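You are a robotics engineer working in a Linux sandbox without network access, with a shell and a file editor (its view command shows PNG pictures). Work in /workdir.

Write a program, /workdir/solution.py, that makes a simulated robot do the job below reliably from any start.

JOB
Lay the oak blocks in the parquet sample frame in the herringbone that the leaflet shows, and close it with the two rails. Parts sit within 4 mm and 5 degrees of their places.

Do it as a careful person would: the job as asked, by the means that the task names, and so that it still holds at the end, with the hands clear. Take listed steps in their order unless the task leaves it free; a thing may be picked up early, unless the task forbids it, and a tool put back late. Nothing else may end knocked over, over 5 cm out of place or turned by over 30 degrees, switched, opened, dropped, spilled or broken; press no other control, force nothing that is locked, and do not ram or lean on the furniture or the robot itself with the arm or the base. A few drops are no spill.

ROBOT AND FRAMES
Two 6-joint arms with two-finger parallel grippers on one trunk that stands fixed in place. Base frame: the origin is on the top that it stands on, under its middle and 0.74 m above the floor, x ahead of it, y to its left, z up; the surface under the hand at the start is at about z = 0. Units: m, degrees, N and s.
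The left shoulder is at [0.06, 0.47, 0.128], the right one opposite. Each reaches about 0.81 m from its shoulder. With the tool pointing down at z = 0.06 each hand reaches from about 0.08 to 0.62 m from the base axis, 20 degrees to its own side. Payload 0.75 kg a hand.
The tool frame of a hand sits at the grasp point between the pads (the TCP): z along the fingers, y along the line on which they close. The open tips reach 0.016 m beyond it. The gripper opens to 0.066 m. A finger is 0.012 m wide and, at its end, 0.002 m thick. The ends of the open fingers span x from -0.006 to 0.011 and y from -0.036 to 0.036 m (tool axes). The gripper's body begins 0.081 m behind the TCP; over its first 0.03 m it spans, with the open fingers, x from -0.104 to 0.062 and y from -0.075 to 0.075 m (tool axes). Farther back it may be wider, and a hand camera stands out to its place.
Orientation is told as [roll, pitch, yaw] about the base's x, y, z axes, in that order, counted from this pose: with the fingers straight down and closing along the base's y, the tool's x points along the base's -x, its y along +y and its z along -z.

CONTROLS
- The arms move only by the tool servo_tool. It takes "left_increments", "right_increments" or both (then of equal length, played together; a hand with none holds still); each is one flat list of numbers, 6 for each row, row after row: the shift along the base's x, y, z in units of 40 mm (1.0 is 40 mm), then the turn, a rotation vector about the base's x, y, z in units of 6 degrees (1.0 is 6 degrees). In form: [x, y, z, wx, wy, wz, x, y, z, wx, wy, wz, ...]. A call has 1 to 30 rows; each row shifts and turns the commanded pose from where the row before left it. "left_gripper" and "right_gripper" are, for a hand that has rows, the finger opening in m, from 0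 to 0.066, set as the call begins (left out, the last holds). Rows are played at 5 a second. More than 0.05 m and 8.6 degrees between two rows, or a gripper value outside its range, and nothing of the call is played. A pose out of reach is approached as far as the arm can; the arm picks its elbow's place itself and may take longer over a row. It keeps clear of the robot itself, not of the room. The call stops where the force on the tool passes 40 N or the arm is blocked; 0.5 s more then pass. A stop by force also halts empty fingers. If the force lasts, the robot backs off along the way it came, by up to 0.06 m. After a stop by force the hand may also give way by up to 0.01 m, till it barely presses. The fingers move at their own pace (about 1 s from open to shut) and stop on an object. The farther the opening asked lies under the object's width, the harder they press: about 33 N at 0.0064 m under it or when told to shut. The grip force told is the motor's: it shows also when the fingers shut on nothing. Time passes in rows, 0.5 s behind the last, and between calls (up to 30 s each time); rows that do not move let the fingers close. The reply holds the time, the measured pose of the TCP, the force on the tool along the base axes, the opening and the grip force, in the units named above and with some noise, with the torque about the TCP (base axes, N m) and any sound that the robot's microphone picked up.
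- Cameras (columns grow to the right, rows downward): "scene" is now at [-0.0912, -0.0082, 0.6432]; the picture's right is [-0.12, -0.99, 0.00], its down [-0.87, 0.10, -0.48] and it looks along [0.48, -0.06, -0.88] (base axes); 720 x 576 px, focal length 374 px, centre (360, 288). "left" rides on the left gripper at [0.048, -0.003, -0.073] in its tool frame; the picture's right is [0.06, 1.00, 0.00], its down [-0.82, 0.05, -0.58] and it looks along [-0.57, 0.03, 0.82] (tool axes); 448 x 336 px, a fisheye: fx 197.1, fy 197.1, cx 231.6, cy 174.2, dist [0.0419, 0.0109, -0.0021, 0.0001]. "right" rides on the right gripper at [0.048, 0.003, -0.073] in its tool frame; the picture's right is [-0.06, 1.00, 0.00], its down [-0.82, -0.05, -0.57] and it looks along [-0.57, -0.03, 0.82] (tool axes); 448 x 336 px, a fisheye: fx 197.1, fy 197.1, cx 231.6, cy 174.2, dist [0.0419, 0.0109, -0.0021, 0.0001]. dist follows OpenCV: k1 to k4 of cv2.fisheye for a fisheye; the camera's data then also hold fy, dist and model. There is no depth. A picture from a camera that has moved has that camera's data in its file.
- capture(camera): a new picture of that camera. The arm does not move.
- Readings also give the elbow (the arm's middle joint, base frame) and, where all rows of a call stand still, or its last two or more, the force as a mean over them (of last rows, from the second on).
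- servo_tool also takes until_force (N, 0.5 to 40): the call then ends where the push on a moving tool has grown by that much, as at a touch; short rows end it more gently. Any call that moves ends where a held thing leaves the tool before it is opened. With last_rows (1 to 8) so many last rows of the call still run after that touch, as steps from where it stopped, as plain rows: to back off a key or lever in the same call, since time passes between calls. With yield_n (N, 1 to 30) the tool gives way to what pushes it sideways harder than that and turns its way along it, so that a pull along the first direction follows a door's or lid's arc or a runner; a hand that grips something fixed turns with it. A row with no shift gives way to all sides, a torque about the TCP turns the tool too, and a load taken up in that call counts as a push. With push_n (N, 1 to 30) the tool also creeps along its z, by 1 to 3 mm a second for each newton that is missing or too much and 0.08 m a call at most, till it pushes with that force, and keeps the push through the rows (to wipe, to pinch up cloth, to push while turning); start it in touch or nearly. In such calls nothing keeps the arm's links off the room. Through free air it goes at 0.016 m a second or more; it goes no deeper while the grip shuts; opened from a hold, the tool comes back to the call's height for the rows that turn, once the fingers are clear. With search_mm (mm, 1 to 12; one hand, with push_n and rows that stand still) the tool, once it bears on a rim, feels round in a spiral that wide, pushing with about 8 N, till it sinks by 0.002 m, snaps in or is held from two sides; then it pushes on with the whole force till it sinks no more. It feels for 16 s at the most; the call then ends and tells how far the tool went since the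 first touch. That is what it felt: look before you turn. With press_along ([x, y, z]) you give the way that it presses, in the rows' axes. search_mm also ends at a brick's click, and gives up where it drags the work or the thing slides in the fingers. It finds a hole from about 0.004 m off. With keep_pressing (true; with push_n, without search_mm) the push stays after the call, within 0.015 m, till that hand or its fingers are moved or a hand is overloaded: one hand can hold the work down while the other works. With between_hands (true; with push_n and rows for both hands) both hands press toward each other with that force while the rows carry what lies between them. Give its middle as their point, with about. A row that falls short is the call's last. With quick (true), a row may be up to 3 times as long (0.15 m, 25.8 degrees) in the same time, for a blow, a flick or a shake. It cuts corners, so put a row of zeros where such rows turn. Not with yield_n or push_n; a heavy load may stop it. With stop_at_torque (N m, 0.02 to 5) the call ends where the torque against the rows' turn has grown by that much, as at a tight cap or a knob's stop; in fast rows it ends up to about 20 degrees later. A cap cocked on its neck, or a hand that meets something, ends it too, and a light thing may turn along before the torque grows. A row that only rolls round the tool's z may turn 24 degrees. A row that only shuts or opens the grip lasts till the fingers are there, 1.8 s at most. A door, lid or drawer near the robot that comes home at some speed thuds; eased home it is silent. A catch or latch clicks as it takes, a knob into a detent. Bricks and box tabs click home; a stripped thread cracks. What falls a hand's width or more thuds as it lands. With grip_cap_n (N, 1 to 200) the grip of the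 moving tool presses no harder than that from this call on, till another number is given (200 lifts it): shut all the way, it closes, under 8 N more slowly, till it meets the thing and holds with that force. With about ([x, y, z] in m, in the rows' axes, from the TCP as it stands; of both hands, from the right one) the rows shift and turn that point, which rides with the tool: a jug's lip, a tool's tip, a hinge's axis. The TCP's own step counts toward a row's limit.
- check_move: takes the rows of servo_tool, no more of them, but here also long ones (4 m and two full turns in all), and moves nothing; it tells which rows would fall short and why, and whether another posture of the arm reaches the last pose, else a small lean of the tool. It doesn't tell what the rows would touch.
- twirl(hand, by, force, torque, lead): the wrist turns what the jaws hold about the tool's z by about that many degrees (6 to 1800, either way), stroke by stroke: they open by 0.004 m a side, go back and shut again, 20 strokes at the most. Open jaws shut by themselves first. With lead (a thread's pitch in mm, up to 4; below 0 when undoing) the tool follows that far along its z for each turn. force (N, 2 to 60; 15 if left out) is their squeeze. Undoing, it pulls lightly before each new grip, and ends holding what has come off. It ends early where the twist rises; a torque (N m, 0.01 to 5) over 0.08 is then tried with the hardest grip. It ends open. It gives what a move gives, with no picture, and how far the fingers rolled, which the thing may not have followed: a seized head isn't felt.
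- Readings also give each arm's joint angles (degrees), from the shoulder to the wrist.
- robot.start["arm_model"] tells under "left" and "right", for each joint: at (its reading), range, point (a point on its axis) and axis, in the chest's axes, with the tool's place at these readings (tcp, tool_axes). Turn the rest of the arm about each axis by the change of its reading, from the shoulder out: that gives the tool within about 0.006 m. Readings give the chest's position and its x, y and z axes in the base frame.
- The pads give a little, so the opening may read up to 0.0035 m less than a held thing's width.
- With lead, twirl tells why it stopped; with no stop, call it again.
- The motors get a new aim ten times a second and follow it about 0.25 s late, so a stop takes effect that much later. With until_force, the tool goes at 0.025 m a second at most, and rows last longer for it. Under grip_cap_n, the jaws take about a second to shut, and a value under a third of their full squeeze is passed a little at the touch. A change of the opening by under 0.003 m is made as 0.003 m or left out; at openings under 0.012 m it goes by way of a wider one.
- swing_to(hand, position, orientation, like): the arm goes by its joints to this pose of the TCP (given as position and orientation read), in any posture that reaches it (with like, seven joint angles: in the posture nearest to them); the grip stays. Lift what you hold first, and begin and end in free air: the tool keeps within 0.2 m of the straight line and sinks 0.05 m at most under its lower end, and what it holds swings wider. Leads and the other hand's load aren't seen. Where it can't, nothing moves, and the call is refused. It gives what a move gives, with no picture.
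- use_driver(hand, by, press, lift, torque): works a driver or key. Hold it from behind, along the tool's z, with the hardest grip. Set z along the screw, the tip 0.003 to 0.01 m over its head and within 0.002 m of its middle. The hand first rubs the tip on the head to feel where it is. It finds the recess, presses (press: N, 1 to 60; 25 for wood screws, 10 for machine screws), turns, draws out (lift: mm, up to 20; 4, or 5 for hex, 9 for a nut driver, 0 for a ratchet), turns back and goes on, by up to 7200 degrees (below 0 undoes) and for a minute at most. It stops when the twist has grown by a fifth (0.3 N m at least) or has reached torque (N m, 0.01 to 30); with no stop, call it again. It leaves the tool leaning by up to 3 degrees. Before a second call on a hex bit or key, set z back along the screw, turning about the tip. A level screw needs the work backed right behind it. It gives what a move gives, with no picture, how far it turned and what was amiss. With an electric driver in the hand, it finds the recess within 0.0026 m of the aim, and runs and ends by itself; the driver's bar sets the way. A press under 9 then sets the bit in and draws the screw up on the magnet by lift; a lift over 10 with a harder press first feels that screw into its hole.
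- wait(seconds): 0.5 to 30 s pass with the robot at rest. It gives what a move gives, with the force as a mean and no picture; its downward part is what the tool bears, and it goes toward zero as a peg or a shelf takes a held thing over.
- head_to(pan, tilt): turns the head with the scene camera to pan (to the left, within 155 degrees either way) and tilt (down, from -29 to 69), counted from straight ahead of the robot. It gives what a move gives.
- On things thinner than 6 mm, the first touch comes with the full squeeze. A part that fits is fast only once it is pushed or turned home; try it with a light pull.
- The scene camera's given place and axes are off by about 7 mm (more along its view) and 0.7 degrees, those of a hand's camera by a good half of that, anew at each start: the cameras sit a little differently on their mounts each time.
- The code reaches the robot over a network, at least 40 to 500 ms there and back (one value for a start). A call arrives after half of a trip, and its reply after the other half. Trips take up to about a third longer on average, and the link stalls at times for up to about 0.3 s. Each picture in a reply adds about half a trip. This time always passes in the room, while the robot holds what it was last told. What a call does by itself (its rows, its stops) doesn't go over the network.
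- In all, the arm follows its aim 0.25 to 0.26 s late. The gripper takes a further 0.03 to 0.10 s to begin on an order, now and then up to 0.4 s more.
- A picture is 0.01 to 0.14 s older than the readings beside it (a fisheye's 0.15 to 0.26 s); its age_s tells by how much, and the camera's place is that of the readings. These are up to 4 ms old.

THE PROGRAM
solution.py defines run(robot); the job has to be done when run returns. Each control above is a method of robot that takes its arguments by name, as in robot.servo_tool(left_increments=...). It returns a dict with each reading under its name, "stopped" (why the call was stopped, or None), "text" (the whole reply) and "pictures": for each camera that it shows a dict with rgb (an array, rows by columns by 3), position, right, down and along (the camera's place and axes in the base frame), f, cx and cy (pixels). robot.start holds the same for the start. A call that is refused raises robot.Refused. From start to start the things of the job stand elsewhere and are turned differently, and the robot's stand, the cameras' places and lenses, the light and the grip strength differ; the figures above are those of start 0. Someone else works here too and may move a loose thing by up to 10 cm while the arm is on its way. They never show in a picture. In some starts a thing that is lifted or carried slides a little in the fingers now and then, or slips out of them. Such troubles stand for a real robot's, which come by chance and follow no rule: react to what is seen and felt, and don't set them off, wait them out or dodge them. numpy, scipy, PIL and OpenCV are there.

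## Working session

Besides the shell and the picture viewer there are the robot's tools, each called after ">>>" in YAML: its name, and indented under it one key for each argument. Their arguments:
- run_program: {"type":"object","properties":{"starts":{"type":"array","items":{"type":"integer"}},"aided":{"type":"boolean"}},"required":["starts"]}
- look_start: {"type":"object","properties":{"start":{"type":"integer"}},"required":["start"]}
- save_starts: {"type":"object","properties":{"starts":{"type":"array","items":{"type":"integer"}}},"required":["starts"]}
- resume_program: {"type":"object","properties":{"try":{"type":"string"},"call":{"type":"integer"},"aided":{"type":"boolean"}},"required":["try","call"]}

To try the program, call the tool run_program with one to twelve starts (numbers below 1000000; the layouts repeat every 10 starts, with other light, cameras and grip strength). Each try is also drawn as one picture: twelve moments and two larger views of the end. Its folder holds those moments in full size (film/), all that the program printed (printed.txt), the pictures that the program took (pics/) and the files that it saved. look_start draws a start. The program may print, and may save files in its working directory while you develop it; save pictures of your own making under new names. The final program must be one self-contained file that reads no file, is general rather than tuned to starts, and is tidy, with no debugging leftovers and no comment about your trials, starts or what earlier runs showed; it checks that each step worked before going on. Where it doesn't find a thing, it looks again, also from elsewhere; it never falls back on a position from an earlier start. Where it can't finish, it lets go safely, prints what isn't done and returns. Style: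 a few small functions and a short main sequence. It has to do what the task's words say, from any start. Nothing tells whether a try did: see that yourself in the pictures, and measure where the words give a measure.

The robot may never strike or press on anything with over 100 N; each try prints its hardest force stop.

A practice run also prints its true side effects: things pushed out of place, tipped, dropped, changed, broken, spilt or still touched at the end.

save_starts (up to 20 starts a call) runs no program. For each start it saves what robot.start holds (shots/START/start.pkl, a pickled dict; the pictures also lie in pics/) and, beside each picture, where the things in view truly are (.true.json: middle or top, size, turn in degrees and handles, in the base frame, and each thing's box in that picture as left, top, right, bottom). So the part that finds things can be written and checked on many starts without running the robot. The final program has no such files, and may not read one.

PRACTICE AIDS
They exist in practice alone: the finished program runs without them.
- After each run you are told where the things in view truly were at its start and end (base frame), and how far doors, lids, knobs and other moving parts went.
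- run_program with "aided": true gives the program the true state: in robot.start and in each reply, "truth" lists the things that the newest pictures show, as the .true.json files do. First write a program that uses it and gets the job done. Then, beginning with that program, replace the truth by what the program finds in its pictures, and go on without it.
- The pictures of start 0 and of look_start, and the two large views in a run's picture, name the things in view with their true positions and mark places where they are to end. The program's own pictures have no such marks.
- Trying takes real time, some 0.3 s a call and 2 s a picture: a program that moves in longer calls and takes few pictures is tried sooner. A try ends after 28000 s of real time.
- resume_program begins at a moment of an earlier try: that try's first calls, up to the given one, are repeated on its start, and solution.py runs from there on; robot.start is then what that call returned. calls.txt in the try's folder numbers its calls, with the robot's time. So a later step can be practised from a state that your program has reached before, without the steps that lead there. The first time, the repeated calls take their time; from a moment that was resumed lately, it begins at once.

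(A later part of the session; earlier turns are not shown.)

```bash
        if arm.miss(goal) > 5 * MM:
            arm.move(goal, speed=0.1)

    def park(self, arm):
        if arm.miss(arm.park) > 0.02:
            self.travel(arm, arm.park)

    def survey(self):
        """Find the frame and the loose parts with the head camera; gives rough poses for those that are still missing."""
        for arm in self.arms:
            self.park(arm)
        guesses = []
        for head in sorted(HEAD_POSES, key=lambda head: head != self.head):
            if head != self.head:
                self.head = head
                self.robot.head_to(pan=head[0], tilt=head[1])
            view = View(self.robot.capture(camera="scene")["pictures"]["scene"])
            maps = colour_maps(view)
            if self.frame is None:
                self.first_sight(view, maps)
            else:
                self.second_sight(view, maps)
            if not self.missing():
                self.earlier = overview(view)
                return []
            if self.earlier is not None and not guesses:
                guesses = [kind.at(T) for kind in self.missing() for T in changed_spots(view, maps, self.earlier, kind)]
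        return guesses

    def first_sight(self, view, maps):
        frame = find_frame(view, maps)
        if frame is None:
            return
        self.fixed = [box.at(frame @ box.T) for box in FRAME]
        self.parts = find_on_table(view, maps, PLACES, self.fixed)
        for _ in range(2):
            freedoms = [Freedom([view], spread_of((0, 0, 7 * MM), (0.7 * DEG, 0.7 * DEG, 0)))]
            freedoms += [Freedom(group, sliding(10 * MM, 2 * DEG)) for group in [self.fixed] + [[p] for p in self.parts]]
            fit_edges(view, self.fixed + self.parts, [], freedoms)
        self.frame = self.fixed[0].T @ inv(FRAME[0].T)
        self.pegs = [self.in_frame(peg) for peg in PEGS]

    def second_sight(self, view, maps):
        """Forget the loose parts in whose place the table shows, and look for those that are missing."""
        fit_edges(view, self.fixed + self.parts, [], [Freedom([view], spread_of(7 * MM, 0.7 * DEG))], 14)
        for part in self.loose():
            top = apply(part.T, part.section() * (0.9, 0.6, 0) + (0, 0, part.size[2] / 2))
            if sample(maps["table"], view.project(top)).mean() > 0.12:
                self.parts.remove(part)
        self.parts += find_on_table(view, maps, self.missing(), self.fixed + self.parts)

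    def look(self, arm, part=None, doubt=4 * MM, fallen=False):
        """Take a picture with the hand's camera; learn where the hand is, what it holds, and where the part is."""
        arm.doubt = arm.doubt + ARM_DRIFT
        view, rates = arm.picture()
        mask_fingers(view, arm.tool, arm.opening)
        if arm.load:
            self.check_load(arm, view)
        prior = rates @ arm.doubt @ rates.T + CAMERA_SLACK
        camera = Freedom([view], np.linalg.cholesky(prior))
        held = [arm.load] if arm.load else []
        others = [p for p in self.parts if p is not part and p is not arm.load and norm(p.centre - view.eye) < 0.35]
        freedoms = [Freedom([p], sliding(2 * MM, DEG) if p in self.loose() else sliding(0.4 * MM, 0.2 * DEG)) for p in others]
        boxes, focus = self.fixed + others, [part] if part else []
        reach = np.clip(3 * view.f[0] * np.sqrt(np.trace(prior[:3, :3]) / 0.15 ** 2 + np.trace(prior[3:, 3:])), 8, 44)
        tally = fit_edges(view, boxes, focus + held, [camera] + freedoms, reach)
        if part:
            if fallen and (found := find_fallen(view, part, boxes + self.pegs)):
                part.size, part.T = found.size, found.T
            freedoms.insert(0, Freedom([part], leeway(part, doubt)))
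            fit_edges(view, [part], boxes, freedoms[:1], 0 if fallen else 30)
            tally = fit_edges(view, boxes + focus, held, [camera] + freedoms)
        self.view, self.tally = view, tally
        if not part and sum(counts[:, 1].sum() for counts in tally.values()) < 40:
            return
        if support(tally) < 0.5 or part and not confirmed(tally, part):
            for freedom in freedoms:
                freedom.set(0 * freedom.z)
            raise Trouble(f"the {arm.name} camera does not show {'the ' + name_of(part) if part else 'what it should'}")
        arm.learn(rates, prior, camera.step, camera.covariance)

    def check_load(self, arm, view):
        """Measure how the part sits in the fingers: about as before, unless a slide fits the picture clearly better."""
        part, tool, best = arm.load, arm.tool, 0
        before = tool @ arm.in_hand
        for along, deep, pitch, reach, toll in ((0.7, 0.7, 0.7, 0, 0), (5, 2.5, 5, 24, 0.1)):
            part.T = before
            freedom = Freedom([part], spread_of(MM * np.r_[along, 0.4, deep], DEG * np.r_[0.4, pitch, 0.4], tool))
            tally = fit_edges(view, [part], self.others(part), [freedom], reach)
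            if confirmed(tally, part) and support(tally) - toll > best:
                best, arm.in_hand = support(tally), inv(tool) @ part.T
            self.load_tally = tally if not toll else self.load_tally
        part.T = tool @ arm.in_hand
        if not best and tally[part][:, 1].sum() > 30:
            raise Trouble(f"the {name_of(part)} does not sit in the fingers as it should")

    def calibrate(self, arm):
        """Look at the frame from several sides, to learn how far this arm's readings are off."""
        middle = self.fixed[0].centre + (-0.02, 0.07 * arm.side, 0)
        middle[1] = np.clip(middle[1], arm.shoulder[1] - 0.44, arm.shoulder[1] + 0.44)
        found, seen = False, 0
        for dx, height, yaw, lean in [(0, 0.16, 0, 0), (0, 0.07, 0, 0), (0, 0.1, -80, 0), (-0.02, 0.1, 50, 15),
                                      (-0.03, 0.12, -30, -15), (0, 0.06, -45, 0), (-0.03, 0.2, 20, 0)]:
            goal = upright(middle[0] + dx, middle[1], height, arm.side * yaw * DEG) @ pose(turn=(0, lean * DEG, 0))
            with suppress(Trouble):
                self.travel(arm, goal, OPEN)
                if not found and seen:
                    found = arm.measure_mount()
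                self.look(arm)
                seen += 1
            if found and seen > 4:
                return
        raise Trouble(f"the {arm.name} hand could not be measured against the frame")
E
cat > src/g_work.py <<'E'
# ---------------------------------------------------------------- picking up and putting down

DEEP, SHALLOW = 14 * MM, 8 * MM
PALM = np.array([(x, y, -0.081) for x in (-0.104, 0.062) for y in (-0.085, 0.085)])


def finger_outline(opening, depth):
    """Points on the outer faces of both fingers, this far up from their tips, in the axes of the tips."""
    y = opening / 2 + 2 * MM + 0.3 * depth
    return np.array([(x, side * y, 0) for x in (-8 * MM, 0, 8 * MM) for side in (1, -1)])


def palm_is_clear(bench, tool, part):
    corners = apply(tool, PALM)
    return corners[:, 2].min() > 0.08 or min(corners[:, 2].min(), bench.room(corners, part).min()) > 10 * MM


def best_grip(bench, arm, part, depth):
    """The tool's pose and opening with the most room around the fingers, near the part's middle, or None."""
    grips, slide = [], min(part.size[0] / 2 - 14 * MM, 48 * MM)
    spare = np.arange(3, 12.5, 1.5) * MM
    for T, along, lean, deep in product(same_poses(part), np.linspace(-slide, slide, 9), (0, -9, 9), (depth, 5.5 * MM)):
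        tips = T @ pose((along, 0, part.size[2] / 2 - deep), (lean * DEG, 0, 0))
        hold, fingers = tips @ GRIP, apply(tips, [finger_outline(part.size[1] + 2 * s, deep) for s in spare])
        margins = np.minimum(bench.room(fingers, part).min(1) + 2 * MM, spare) * (fingers[..., 2].min(1) > MM)
        cost = 0.2 * abs(along) + MM * (abs(arm.roll(hold)) / 2 + 1.2 * abs(lean) + 9 * (deep < depth))
        cost += 0.15 * max(apply(hold, PALM)[:, 0].max() - 0.49, 0)
        if margins.max() > 1.5 * MM:
            grips.append((cost - margins.max(), hold, part.size[1] + 2 * spare[margins.argmax()]))
    for _, hold, opening in sorted(grips, key=lambda grip: grip[0]):
        if palm_is_clear(bench, hold, part) and arm.reaches(hold, drawn_back(hold, 0.06)):
            return hold, opening
    return None


def approach(bench, arm, part, depth):
    """Hover over the part and measure it, till the grip that it calls for lies right under the hand."""
    grip = best_grip(bench, arm, part, depth)
    for _ in range(4):
        if grip is None:
            break
        bench.travel(arm, drawn_back(grip[0], depth + 30 * MM), OPEN)
        bench.look(arm, part)
        grip = best_grip(bench, arm, part, depth)
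        if grip and arm.miss(drawn_back(grip[0], depth + 30 * MM)) < 28 * MM:
            return grip
    raise Trouble(f"there is no room to grip the {name_of(part)}")


def pick(bench, arm, part, depth):
    """Take the part by its sides, with the fingertips this deep under its top."""
    hold, opening = approach(bench, arm, part, depth)
    arm.settle(drawn_back(hold, depth + 7 * MM), 2.5 * MM, opening=opening)
    if not arm.settle(hold, 2.5 * MM, tries=3) and arm.miss(hold) > 4 * MM:
        raise Trouble(f"the fingers did not get down around the {name_of(part)}")
    arm.grip(0)
    if part.wood == "rail" and (arm.opening < RAIL - 2.3 * MM) != on_edge(part):
        part.size = part.rolled().size
    arm.load, arm.in_hand = part, pose((inv(arm.tool) @ part.T)[:3, 3] * (1, 0, 1)) @ DOWN
    if not arm.holds():
        arm.load = None
        raise Trouble(f"the fingers did not close on the {name_of(part)}")
    arm.move(raised(hold, 25 * MM), speed=0.08)
    bench.look(arm)


def let_go(arm):
    """Open the fingers a little and draw them back."""
    part, tool, depth = arm.load, arm.tool, arm.depth()
    part.T, arm.load = tool @ arm.in_hand, None
    arm.grip(arm.opening + 7 * MM)
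    arm.move(drawn_back(tool, depth + 12 * MM), speed=0.06)


def lower(arm, T, margin):
    """Lower the held part straight to this pose; tells whether it got all the way down."""
    goal = T @ inv(arm.in_hand)
    arm.settle(raised(goal, THICK + 5 * MM), np.clip(0.55 * margin, 1.5 * MM, 3 * MM), arm.load.size[0] / 2, tries=8)
    arm.move(raised(goal, 3 * MM), speed=0.04, touching=True)
    for press in (1.5 * MM, 3 * MM):
        if arm.tool[2, 3] < goal[2, 3] + 8 * MM:
            arm.move(raised(goal, -press), speed=0.03, touching=True)
        if arm.tool[2, 3] < goal[2, 3] + press:
            return True
    return False


def free_spot(bench, arm):
    """A pose for the held part on the table, clear of everything; a part on edge leans so far that it will topple."""
    part, spots = arm.load, []
    leans = np.array([-1, 1]) * (np.arctan2(*part.size[1:]) + 12 * DEG) if on_edge(part) else [0]
    places = list(product((0.135, 0.15), np.arange(-0.08, 0.081, 0.02), [np.pi / 2]))
    places += product(np.arange(0.24, 0.4, 0.03), arm.side * np.arange(0.22, 0.56, 0.03), [0])
    for (x, y, yaw), half_turn, lean in product(places, (0, np.pi), leans):
        T = flat(x, y, 0, yaw + half_turn) @ pose(turn=(lean, 0, 0))
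        T = raised(T, -part.at(T).corners()[:, 2].min())
        room = bench.room(apply(flat(x, y, THICK / 2, yaw), part.section()), part).min() - 0.03 * (lean != 0)
        cost = 0.02 * abs(y) + MM * abs(arm.roll(T @ GRIP)) + 0.05 * (lean != 0 and x < 0.2)
        spots.append((cost - min(room, 0.025), T))
    for _, T in sorted(spots, key=lambda spot: spot[0]):
        tool = T @ inv(arm.in_hand)
        if palm_is_clear(bench, tool, part) and arm.reaches(tool, raised(tool, 0.05)):
            return T
    raise Trouble(f"there is no room to put the {name_of(part)} down")


def put_aside(bench, arm):
    """Put the held part down flat on the table, if possible where both hands reach it."""
    part, spot = arm.load, free_spot(bench, arm)
    bench.travel(arm, raised(spot, FLOOR + THICK + HEADROOM) @ inv(arm.in_hand))
    with suppress(Trouble):
        bench.look(arm)
    if arm.load:
        lower(arm, spot, 10 * MM)
        let_go(arm)
    if on_edge(part):
        part.size = part.rolled().size
        raise Trouble(f"the {name_of(part)} lay on its edge and was turned over")
    part.T = flat(*part.centre[:2], THICK / 2, yaw_of(part.T))


def heading(place):
    """The part's pose at a place such that the hand's camera looks toward the walls."""
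    return place.T @ flat(yaw=np.pi / 2) if np.isclose(place.size[0], place.size[1]) else place.T


def reaches_place(arm, place):
    return arm.reaches(*(flat(0, y, z) @ heading(place) @ GRIP for y, z in product((0, -0.015), (0, 0.05))))


def bring(bench, part, place, depth):
    """Carry the part to above its place; by way of the table where that takes the other hand or a better grip."""
    for _ in range(3):
        arms = [arm for arm in bench.arms if best_grip(bench, arm, part, depth)]
        if not arms:
            raise Trouble(f"no hand can take the {name_of(part)}")
        arm = min(arms, key=lambda arm: norm(arm.shoulder - place.centre) - reaches_place(arm, place))
        direct = reaches_place(arm, place) and part.level and not on_edge(part)
        pick(bench, arm, part, depth if direct else DEEP)
        if direct and not on_edge(part) and abs(arm.in_hand[0, 3]) < 30 * MM and arm.depth() > 5 * MM:
            bench.travel(arm, raised(heading(place), THICK + HEADROOM) @ inv(arm.in_hand))
            return arm
        put_aside(bench, arm)
    raise Trouble(f"the {name_of(part)} could not be brought to its place")


def take_over(bench, arm, *goals):
    """This arm if it reaches the goals, else the other one."""
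    for arm in [arm] + bench.arms:
        if arm.reaches(*goals):
            return arm
    raise Trouble("neither hand reaches that far")


def point_at(bench, arm, goal, clearance):
    """Bring the shut fingertips to this far over the goal."""
    if norm(gap(arm.tool, goal)[:3]) > 0.2 or abs(gap(arm.tool, goal)[5]) > 100 * DEG:
        bench.travel(arm, raised(goal, 0.05), OPEN)
        bench.look(arm)
    arm.move(raised(goal, clearance + 8 * MM), opening=0)
    arm.settle(raised(goal, clearance), 2.5 * MM)


def inspect(bench, arm, part, doubt=3 * MM):
    """Measure a part in the frame from over its outer corner, where both of its free sides show."""
    extent = np.abs(bench.frame[:3, :2].T @ part.T[:3, :3]) @ np.minimum(part.size, 0.13)
    above = upright(*(part.centre - bench.frame[:3, :2] @ extent / 2.4)[:2], 0.075, yaw_of(bench.frame) + 45 * DEG)
    arm = take_over(bench, arm, above)
    bench.travel(arm, above, OPEN)
    bench.look(arm, part, doubt)
    return arm


def nearest_arm(bench, box):
    return min(bench.arms, key=lambda arm: norm(arm.shoulder - box.centre))


# ---------------------------------------------------------------- laying the blocks

def landing(bench, arm, place):
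    """The pose close to its place at which the held block and the fingers go down with the most room, and that room."""
    part = arm.load
    fingers = apply(inv(GRIP @ arm.in_hand), finger_outline(part.size[1], arm.depth())) * (1, 1, 0)
    points = np.vstack([part.section(), fingers]) + (0, 0, 3 * MM)
    steps = -np.r_[2:9, 10:16, 18:33:2] * MM
    shifts = np.array([(x, y) for x in steps for y in steps if max(x, y) > -16 * MM]) @ bench.frame[:3, :2].T
    best = (-np.inf, None, 0)
    for turn in np.arange(-9, 10, 1.5) * DEG:
        T = heading(place) @ flat(yaw=turn)
        margin = bench.room(apply(T, points) + shifts[:, None], part).min(1)
        score = np.minimum(margin, 5 * MM) - 0.04 * norm(shifts) - 0.003 * abs(turn)
        if score.max() > best[0]:
            best = (score.max(), pose(shifts[score.argmax()]) @ T, margin[score.argmax()])
    if best[2] < 0.5 * MM:
        raise Trouble(f"there is no room for the {name_of(part)} at its place")
    return best[1:]


def set_in(bench, arm, place):
    """Set the held block down on the board next to its place."""
    part = arm.load
    for _ in range(4):
        bench.look(arm)
        T, margin = landing(bench, arm, place)
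        if lower(arm, T, margin):
            let_go(arm)
            part.T = flat(*part.centre[:2], T[2, 3], yaw_of(part.T))
            return
        arm.move(raised(T, THICK + 12 * MM) @ inv(arm.in_hand), speed=0.06)
    raise Trouble(f"the {name_of(part)} did not go down to the board")


def push_line(bench, part, place, axis):
    """The tool's poses behind the part and a little beyond where the part is home, along an axis of the frame."""
    way, aside, yaw = bench.frame[:3, axis], bench.frame[:3, 1 - axis], yaw_of(heading(place))
    stout = 8 * MM if abs(flat(yaw=yaw)[:3, 0] @ way) > 0.7 else 5 * MM
    fingers, best = apply(flat(yaw=yaw), finger_outline(0, 4 * MM)), (-np.inf, None)
    for offset in np.arange(-14, 15, 2) * MM:
        line = part.centre + aside * offset
        face = line - way * (0.2 - cast(line - way * 0.2, way[None], [part])[0][0])
        to_go = (place.centre - face) @ way - np.abs(way @ place.T[:3, :3]) @ place.size / 2
        start, end = face - way * (stout + 6 * MM), face + way * (to_go - stout + 4 * MM) + aside * MM
        room = bench.room(np.linspace(start, face - way * stout, 3)[:, None] + fingers, part).min()
        if min(room, 4.5 * MM) - 0.05 * abs(offset) > best[0]:
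            best = (min(room, 4.5 * MM) - 0.05 * abs(offset), (upright(*start, yaw), upright(*end, yaw)))
    return best[1]


def push(bench, arm, part, place, axis):
    """Push the block home along one axis of the frame with the shut fingertips."""
    start, end = push_line(bench, part, place, axis)
    arm = take_over(bench, arm, start, end, raised(start, 0.05))
    point_at(bench, arm, start, 18 * MM)
    if not arm.settle(start, 3 * MM, tries=3):
        raise Trouble(f"the fingers did not get down behind the {name_of(part)}")
    arm.move(end, speed=0.03, touching=True)
    way = bench.frame[:3, axis]
    back = pose(-10 * MM * way) @ end
    arm.move(back, raised(back, 24 * MM), speed=0.08)
    part.T = flat(*part.centre + way * ((place.centre - part.centre) @ way), yaw_of(heading(place)))
    return arm


def overhang(bench, part, place):
    """How far the part stands out from its place on the two open sides."""
    ours, theirs = (apply(inv(bench.frame), box.corners())[:, :2].min(0) for box in (part, place))
    return theirs - ours


def push_home(bench, arm, part, place, free_axes=(0, 1)):
    """Push the block on its long side and on its end, till the camera shows it home."""
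    side = int(abs(heading(place)[:3, 1] @ bench.frame[:3, 1]) > 0.7)
    for allowed in np.array([1.0, 1.0, 1.3, 1.6, 2.0]) * MM:
        arm = inspect(bench, arm, part)
        axes = [axis for axis in (side, 1 - side) if axis in free_axes and overhang(bench, part, place)[axis] > allowed]
        if not axes and misfit(part, place) < 3.2 * MM:
            return
        for axis in axes:
            arm = push(bench, arm, part, place, axis)
    raise Trouble(f"the {name_of(part)} does not go home")


def beside(bench, part, place):
    """Whether the block lies on the board so near its place that pushes get it there."""
    turn = min(norm(gap(T, place.T)[3:]) for T in same_poses(part))
    on_board = part.level and not on_edge(part) and abs(part.centre[2] - place.centre[2]) < 2 * MM
    return on_board and turn < 12 * DEG and misfit(part, place) < 0.04 and overhang(bench, part, place).min() > -3 * MM


def lay_block(bench, part, place):
    arm = nearest_arm(bench, place)
    if not beside(bench, part, place):
        hemmed_in = place.size[0] < 1.5 * CELL and min(place.distance(peg.centre) for peg in bench.pegs) < 20 * MM
        arm = bring(bench, part, place, SHALLOW if hemmed_in else DEEP)
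        set_in(bench, arm, place)
    push_home(bench, arm, part, place)


# ---------------------------------------------------------------- closing with the rails

def rail_axes(bench, place):
    """The ways along a rail toward the wall at its end, across it toward the blocks, and up; each is 1 mm long."""
    along = place.T[:3, 0]
    return MM * np.array([along, bench.frame[:3, :2].sum(1) - along, (0, 0, 1)])


def thread_rail(bench, arm, place):
    """Rest the held rail on its pegs, slide it up to the wall, then sideways till it sinks; tells whether it did."""
    bench.look(arm)
    axes, seat, depth = rail_axes(bench, place), place.T @ inv(arm.in_hand), arm.depth() / MM

    def slide(*offsets):
        arm.move(*(pose(offset @ axes) @ seat for offset in offsets), speed=0.015, touching=True)
        return np.linalg.solve(axes.T, gap(seat, arm.tool)[:3])

    arm.settle(pose((-7, -4.5, 25) @ axes) @ seat, 1.8 * MM, place.size[0] / 2, tries=6)
    along, across, height = slide((-7, -4.5, 12))
    if height < 17.5:
        along, across, rest = slide((-7, -4.5, 12), (6, -4.5, 12))
        for sweep in (6, -5, 5):
            _, across, height = slide((along - 0.3, across, 9), (along - 0.3, sweep, 6))
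            if height < min(rest - 2, 10.5):
                slide((along - 0.5, 0, height))
                arm.load.T, arm.load = place.T, None
                arm.grip(arm.opening + 5 * MM)
                slide(*((along, sweep, depth + 2.5) for sweep in (0, 5, -4.5, 4, 0)))
                slide((along, 0, 30))
                return True
    slide((along - 2, across, THICK / MM + 12))
    return False


def press_rail(bench, arm, place, offset):
    """Press the rail down with the shut fingertips, rocking it while it stands high; tells whether it is down."""
    top = apply(place.T, (offset, 0, THICK / 2))
    spot, across = upright(*top, yaw_of(place.T)), rail_axes(bench, place)[1]
    point_at(bench, arm, spot, 20 * MM)
    arm.move(raised(spot, -3 * MM), speed=0.03, touching=True)
    for _ in range(4):
        height = arm.tool[2, 3] - spot[2, 3]
        if height > 2.5 * MM:
            pressed = raised(spot, height - 7 * MM)
            arm.move(*(pose(sweep * across) @ pressed for sweep in (0, 5, -5, 0)), speed=0.015, touching=True)
    height = arm.tool[2, 3] - spot[2, 3]
    arm.move(raised(spot, 26 * MM), speed=0.06)
    return height < 2.5 * MM


def lay_rail(bench, part, place):
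    arm = nearest_arm(bench, place)
    if on_edge(part) or misfit(part, place) > 4 * MM:
        arm = bring(bench, part, place, SHALLOW)
        if not any(thread_rail(bench, arm, place) for _ in range(4)):
            raise Trouble(f"the {name_of(part)} does not find its pegs")
    reach = min(place.size[0] / 4, 0.06)
    if not any(all([press_rail(bench, arm, place, offset) for offset in (reach, -reach)]) for _ in range(2)):
        raise Trouble(f"the {name_of(part)} does not go down on its pegs")
    part.T = place.T
    inspect(bench, arm, part, MM)
    if misfit(part, place) > 2.5 * MM:
        raise Trouble(f"the {name_of(part)} is not on its pegs")
E
cat > src/h_main.py <<'E'
# ---------------------------------------------------------------- the job

def choose(bench, kind):
    """The loose part for this place: one that is in the way, else the one from the fitting side."""
    parts = sorted((p for p in bench.loose() if alike(p, kind)), key=lambda p: p.centre[1])
    places = sorted((p for p in PLACES if p not in bench.laid and alike(p, kind)), key=lambda p: p.centre[1])
    if not parts:
        raise Trouble(f"no {name_of(kind)} is to be seen")
    in_the_way = [p for p in parts if p.centre[2] > THICK / 2 + MM or abs(p.centre[1]) < 0.1]
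    return in_the_way[0] if in_the_way else parts[min(places.index(kind), len(parts) - 1)]


def examine(bench, part):
    """Find from high above how a part lies that is only known roughly; it is forgotten if it does not show."""
    if part not in bench.parts:
        bench.parts.append(part)
    arm = nearest_arm(bench, part)
    out = part.centre[:2] - arm.shoulder[:2]
    x, y = arm.shoulder[:2] + out * np.clip(norm(out), 0.21, 0.55) / norm(out)
    try:
        bench.travel(arm, upright(min(x, 0.41), y, 0.11, yaw_of(bench.frame) + np.pi / 4 * (y < 0)), OPEN)
        bench.look(arm, part, 2 * MM, fallen=True)
    except Trouble:
        bench.parts.remove(part)


def free_hands(bench):
    """Put down what is held, and draw the fingers out from between things."""
    for arm in bench.arms:
        if arm.load:
            put_aside(bench, arm)
        if tips_of(arm.tool)[2] < bench.ceiling() - 5 * MM:
            arm.grip(min(arm.opening + 4 * MM, OPEN))
            arm.move(drawn_back(arm.tool, 40 * MM), speed=0.06)


def take_stock(bench, suspect):
    """Look at everything anew, and closely at a part with which something went wrong."""
    free_hands(bench)
    guesses = []
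    if suspect in bench.parts:
        guesses.append(suspect.at(flat(*suspect.centre[:2], 0.02, yaw_of(suspect.T))))
        bench.parts.remove(suspect)
    before = list(bench.parts)
    guesses = bench.survey() + guesses
    for part in [part for part in bench.parts if suspect and part not in before]:
        examine(bench, part)
    for guess in guesses:
        if any(alike(guess, kind) for kind in bench.missing()):
            examine(bench, guess)


def fill(bench, kind):
    """Get a part into this place, starting over where a step fails."""
    part = None
    for _ in range(8):
        try:
            take_stock(bench, part)
            part = choose(bench, kind)
            (lay_rail if kind in RAILS else lay_block)(bench, part, bench.in_frame(kind))
            bench.laid[kind] = part
            return
        except Trouble as trouble:
            print(f"Trying again: {trouble}.")
    raise Trouble(f"the {name_of(kind)} could not be laid")


def tighten(bench):
    """Push in any block on the two open sides that would be in the way of a rail."""
    for kind in BLOCKS:
        edge = kind.corners()[:, :2].min(0) < np.min([block.corners()[:, :2].min(0) for block in BLOCKS], 0) + MM
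        place = bench.in_frame(kind)
        if edge.any():
            with suppress(Trouble):
                push_home(bench, nearest_arm(bench, place), bench.laid[kind], place, np.flatnonzero(edge))


def run(robot):
    bench = Bench(robot)
    for arm in bench.arms:
        arm.move(arm.park)
    bench.survey()
    for arm in bench.arms:
        bench.calibrate(arm)
    for kind in BLOCKS:
        fill(bench, kind)
    tighten(bench)
    for kind in RAILS:
        fill(bench, kind)
    for arm in bench.arms:
        bench.park(arm)
E
python - <<'P'
s=open('/workdir/tmp/devrun.py').read()
s=s.replace("pts,n,st,_=","pts,n,st,*_=").replace("sum(v[1] for v in tl.values())","sum(v[:,1].sum() for v in tl.values())")
s=s.replace("' %s %d/%d'%(G['name_of'](part),*tl[part])","' %s %d/%d+%d/%d'%(G['name_of'](part),*tl[part].ravel())+('' if part.level else ' TILT %.0f'%(np.arccos(part.T[2,2])/D))+(' EDGE' if G['on_edge'](part) else '')")
s=s.replace("' load %d/%d '%bench.load_tally[arm.load]","' load %d/%d+%d/%d '%tuple(bench.load_tally[arm.load].ravel())")
s=s.replace("abs(b.size[0]-part.size[0])<.012","abs(b.size.max()-part.size[0])<.012")
s=s.replace("        if np.linalg.norm(d[:2])<45: s+=' TRUE-PLACE '+str(d)+(' tilt %s'%b.tilt if b.tilt else '')","        if np.linalg.norm(d[:2])<45: s+=' TRUE-PLACE '+str(d)\n        s+=' tilt %s'%b.tilt if b.tilt else ''")
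s=s.replace("""            if arm.load: arm.load.T=arm.tool@arm.in_hand
""","""          if getattr(bench,'tally',None) is not None:
            if arm.load: arm.load.T=arm.tool@arm.in_hand
""").replace("t0=time.process_time();T0=arm.tool;ok='FAIL'","t0=time.process_time();T0=arm.tool;ok='FAIL';bench.tally=None;P0=part and (part.size,part.T)")
s=s.replace("dict(n=tap.n,T=v.T,","dict(n=tap.n,T=v.T,P0=P0,fallen=k.get('fallen'),")
s=s.replace("        for x in b.parts: x.size=min([p.size for p in G['PLACES']],key=lambda z:np.abs(z-x.size).sum())\n","")
s=s.replace("        if not r or tap.n-n>3:","        if not r or tap.n-n>4:")
open('/workdir/tmp/devrun.py','w').write(s)
s=open('/workdir/tmp/dev.py').read().replace("pts,n,st,_=","pts,n,st,*_=");open('/workdir/tmp/dev.py','w').write(s)
s=open('/workdir/tmp/full.py').read().replace("    for kind in PLACES: fill(bench,kind)\n","    for kind in BLOCKS: fill(bench,kind)\n    if RAILS[0] not in bench.laid: tighten(bench)\n    for kind in RAILS: fill(bench,kind)\n");open('/workdir/tmp/full.py','w').write(s)
P
./build.sh dev
```

```text
1474 solution.py
```

>>> run_program:
  starts: [10,13]
  aided: true

```text
start 10: the program crashed; ended at 245 s after 143 calls; force stops 0; side effects: none; picture: runs/019_start10/film.png
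truly, at the start (base frame, m): long light oak block middle [0.223, 0.201, 0.01], turned 2.0 degrees; long light oak block middle [0.167, -0.347, 0.01], turned -17.0 degrees; long light oak block middle [0.274, 0.268, 0.01], turned -1.0 degrees; square light oak block middle [0.422, 0.28, 0.01], turned 20.0 degrees; square dark oak block middle [0.469, -0.521, 0.01], turned 5.0 degrees; long light oak block middle [0.259, -0.445, 0.01], turned -13.0 degrees; long dark oak block middle [0.181, 0.346, 0.01], turned 19.0 degrees; short dark oak block middle [0.375, 0.205, 0.01], turned -5.0 degrees; short dark oak block middle [0.41, -0.45, 0.01], turned -12.0 degrees; long dark oak block middle [0.255, -0.538, 0.01], turned -16.0 degrees; square dark oak block middle [0.302, 0.39, 0.01], turned -14.0 degrees; long dark oak block middle [0.426, -0.375, 0.01], turned 1.0 degrees; short frame rail middle [0.293, 0.145, 0.01], turned -2.0 degrees; long frame rail middle [0.417, -0.322, 0.01], turned -1.0 degrees; parquet leaflet middle [0.587, 0.013, 0.133], turned -97.0 degrees
truly, at the end (base frame, m): long light oak block middle [0.223, 0.201, 0.01], turned 2.0 degrees; long light oak block middle [0.167, -0.347, 0.01], turned -17.0 degrees; long light oak block middle [0.274, 0.268, 0.01], turned -1.0 degrees; square light oak block middle [0.422, 0.28, 0.01], turned 20.0 degrees; square dark oak block middle [0.469, -0.521, 0.01], turned 5.0 degrees; long light oak block middle [0.259, -0.445, 0.01], turned -13.0 degrees; long dark oak block middle [0.181, 0.346, 0.01], turned 19.0 degrees; short dark oak block middle [0.375, 0.205, 0.01], turned -5.0 degrees; short dark oak block middle [0.41, -0.45, 0.01], turned -12.0 degrees; long dark oak block middle [0.255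, -0.538, 0.01], turned -16.0 degrees; square dark oak block middle [0.302, 0.39, 0.01], turned -14.0 degrees; long dark oak block middle [0.426, -0.375, 0.01], turned 1.0 degrees; short frame rail middle [0.293, 0.145, 0.01], turned -2.0 degrees; long frame rail middle [0.417, -0.322, 0.01], turned -1.0 degrees
ue [-0.2  2.   0.   0.1] 0.4s
102 look18 l  sup 0.93/317 corr [-0.2 -0.1 -0.1 -0.  -0.1 -0. ] long dark block 99/99+13/13 est-true [0.1 1.9 0.  0. ] 0.1s
   # 104 ["left hand out of reach, approached as far as the arm can: row 1 (row 1: the arm would meet the robot's body; short by 0.008 m and 1.0 degrees)"]
Trying again: the left arm was stopped on its way.
112 look19 l  sup 0.93/521 corr [ 0.   0.1 -0.   0.   0.2  0. ] long dark block 94/94+15/16 est-true [-0.   2.1  0.   0. ] 0.3s
115 look20 l  sup 0.91/317 corr [-0.2 -0.1 -0.1 -0.1 -0.1 -0. ] long dark block 99/99+13/13 est-true [-0.   1.8  0.   0.1] 0.1s
   # 117 ["left hand out of reach, approached as far as the arm can: row 1 (row 1: the arm would meet the robot's body; short by 0.006 m and 0.0 degrees)"]
Trying again: the left arm was stopped on its way.
125 look21 l  sup 0.96/533 corr [-0.   0.3  0.3  0.   0.   0.1] long dark block 95/95+17/17 est-true [0.1 2.1 0.  0.1] 0.4s
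128 look22 l  sup 0.93/321 corr [-0.3  0.   0.1 -0.  -0.1 -0. ] long dark block 98/98+13/13 est-true [0.  1.8 0.  0.1] 0.2s
   # 130 ["left hand out of reach, approached as far as the arm can: row 1 (row 1: the arm would meet the robot's body; short by 0.008 m and 1.0 degrees)"]
Trying again: the left arm was stopped on its way.
138 look23 l  sup 0.94/522 corr [-0.1  0.  -0.2  0.   0.1 -0. ] long dark block 95/95+16/16 est-true [-0.   1.9  0.  -0. ] 0.3s
141 look24 l  sup 0.89/321 corr [-0.2 -0.1 -0.4  0.  -0.1 -0. ] long dark block 99/99+14/14 est-true [0.  1.7 0.  0. ] 0.2s
   # 143 ["left hand out of reach, approached as far as the arm can: row 1 (row 1: the arm would meet the robot's body; short by 0.008 m and 0.0 degrees)"]
Trying again: the left arm was stopped on its way.
Traceback (most recent call last):
  File "solution.py", line 1467, in run
    else: _run(robot)
          ~~~~^^^^^^^
  File "solution.py", line 1448, in run
    fill(bench, kind)
    ~~~~^^^^^^^^^^^^^
  File "solution.py", line 1461, in fill
    bench.robot.bench=bench;bench.robot.checkpoint();_fill(bench,kind)
                                                     ~~~~~^^^^^^^^^^^^
  File "solution.py", line 1427, in fill
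    raise Trouble(f"the {name_of(kind)} could not be laid")
<run_path>.Trouble: the long dark block could not be laid

start 13: the program crashed; ended at 246 s after 137 calls; force stops 0; side effects: none; picture: runs/019_start13/film.png
truly, at the start (base frame, m): long light oak block middle [0.241, 0.201, 0.01], turned 10.0 degrees; long light oak block middle [0.261, -0.385, 0.01], turned -1.0 degrees; long light oak block middle [0.254, 0.285, 0.01], turned 0.0 degrees; square light oak block middle [0.469, 0.131, 0.01], turned -7.0 degrees; square dark oak block middle [0.502, -0.54, 0.01], turned 25.0 degrees; long light oak block middle [0.254, -0.453, 0.01], turned -2.0 degrees; long dark oak block middle [0.219, 0.371, 0.01], turned -7.0 degrees; short dark oak block middle [0.381, 0.192, 0.01], turned 3.0 degrees; short dark oak block middle [0.501, -0.452, 0.01], turned 0.0 degrees; long dark oak block middle [0.221, -0.566, 0.01], turned -19.0 degrees; square dark oak block middle [0.469, 0.298, 0.01], turned 4.0 degrees; long dark oak block middle [0.438, -0.371, 0.01], turned 8.0 degrees; short frame rail middle [0.305, 0.133, 0.01], turned -3.0 degrees; long frame rail middle [0.372, -0.303, 0.01], turned 3.0 degrees; parquet leaflet middle [0.62, -0.018, 0.133], turned -91.0 degrees
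truly, at the end (base frame, m): long light oak block middle [0.241, 0.201, 0.01], turned 10.0 degrees; long light oak block middle [0.261, -0.385, 0.01], turned -1.0 degrees; long light oak block middle [0.254, 0.285, 0.01], turned 0.0 degrees; square light oak block middle [0.469, 0.131, 0.01], turned -7.0 degrees; square dark oak block middle [0.502, -0.54, 0.01], turned 25.0 degrees; long light oak block middle [0.254, -0.453, 0.01], turned -2.0 degrees; long dark oak block middle [0.341, 0.036, 0.022], turned 0.0 degrees; short dark oak block middle [0.303, -0.032, 0.022], turned 0.0 degrees; short dark oak block middle [0.501, -0.452, 0.01], turned 0.0 degrees; long dark oak block middle [0.221, -0.566, 0.01], turned -19.0 degrees; square dark oak block middle [0.469, 0.298, 0.01], turned 4.0 degrees; long dark oak block middle [0.438, -0.371, 0.01], turned 8.0 degrees; short frame rail middle [0.305, 0.133, 0.01], turned -3.0 degrees; long frame rail middle [0.372, -0.303, 0.01], turned 3.0 degrees; parquet leaflet middle [0.62, -0.018, 0.133], turned -91.0 degrees
CE [ -6.8 -12.    0.    0. ] 0.2s
112 look19 r  sup 0.81/406 corr [ 0.6 -0.9 -0.2  0.1 -0.1 -0.1] 0.1s
126 look20 r FAIL sup 0.83/465 corr [-0.   0.1  0.4  0.   0.   0. ] short dark block 0/45+11/35 est-true [59.8 26.9  0.   0. ] 0.2s
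Trying again: the right camera does not show the short dark block.
Traceback (most recent call last):
  File "solution.py", line 1467, in run
    else: _run(robot)
          ~~~~^^^^^^^
  File "solution.py", line 1448, in run
    fill(bench, kind)
    ~~~~^^^^^^^^^^^^^
  File "solution.py", line 1461, in fill
    bench.robot.bench=bench;bench.robot.checkpoint();_fill(bench,kind)
                                                     ~~~~~^^^^^^^^^^^^
  File "solution.py", line 1420, in fill
    take_stock(bench, part)
    ~~~~~~~~~~^^^^^^^^^^^^^
  File "solution.py", line 1412, in take_stock
    examine(bench, guess)
    ~~~~~~~^^^^^^^^^^^^^^
  File "solution.py", line 1384, in examine
    bench.look(arm, part, 2 * MM, fallen=True)
    ~~~~~~~~~~^^^^^^^^^^^^^^^^^^^^^^^^^^^^^^^^
  File "/workdir/tmp/devrun.py", line 65, in look2
    r=look(bench,arm,part,*a,**k);ok='';return r
  File "solution.py", line 972, in look
    if fallen and (found := find_fallen(view, part, boxes + self.pegs)):
                            ~~~~~~~~~~~^^^^^^^^^^^^^^^^^^^^^^^^^^^^^^^
  File "solution.py", line 584, in find_fallen
    tally = fit_edges(view, [box], others, [Freedom([box], leeway(box, 7 * MM))], 24)
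  File "solution.py", line 360, in fit_edges
    points, normals, steps, index, on_end = edge_points(view, boxes, others, 8 if width > 6 else 4)
                                            ~~~~~~~~~~~^^^^^^^^^^^^^^^^^^^^^^^^^^^^^^^^^^^^^^^^^^^^
  File "solution.py", line 272, in edge_points
    (front, ahead), (back, behind) = (look_of(view, pixels + s * 1.2 * normals, boxes) for s in (1, -1))
    ^^^^^^^^^^^^^^^^^^^^^^^^^^^^^^
  File "solution.py", line 272, in <genexpr>
    (front, ahead), (back, behind) = (look_of(view, pixels + s * 1.2 * normals, boxes) for s in (1, -1))
                                      ~~~~~~~^^^^^^^^^^^^^^^^^^^^^^^^^^^^^^^^^^^^^^^^^
  File "solution.py", line 244, in look_of
    base = np.array([COLOUR[b.wood] for b in boxes] + [COLOUR["table"]])[index]
                     ~~~~~~^^^^^^^^
KeyError: 'peg'
```

```bash
cd /workdir && ls src tmp runs | head -100 && wc -l src/*.py
```

```text
runs:
002_start1
003_start1
004_start1
004_start4
005_start1
005_start4
006_start1
007_start1
008_start1
008_start4
009_start1
009_start10
010_start1
011_start10
011_start4
012_start4
013_start4
014_start4
015_start1
015_start4
016_start4
017_start10
018_start10
019_start10
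019_start13

src:
a_geom.py
b_plan.py
c_vision.py
d_survey.py
e_arm.py
f_bench.py
g_work.py
h_main.py

tmp:
004_start1.pkl
004_start1b.pkl
004_start4.pkl
004_start4b.pkl
__pycache__
a.png
an1.py
an10.py
an11.py
an2.py
an3.py
an4.py
an5.py
an6.py
an7.py
an8.py
an9.py
b.png
col.py
dev.py
devrun.py
e2.py
e3.py
e4.py
e5.py
exp_base.py
fing.py
fric.pkl
fric.py
fric2.py
fric3.py
full.py
grid.py
kin.py
leaf.png
m0.png
m4.png
m8.png
mont.py
t_dbg.py
t_looks.py
t_maps.py
t_survey.py
tips.py
tri.py
x1.py
x2.py
x3.py
  114 src/a_geom.py
   56 src/b_plan.py
  250 src/c_vision.py
  163 src/d_survey.py
  251 src/e_arm.py
  173 src/f_bench.py
  341 src/g_work.py
   91 src/h_main.py
 1439 total
```

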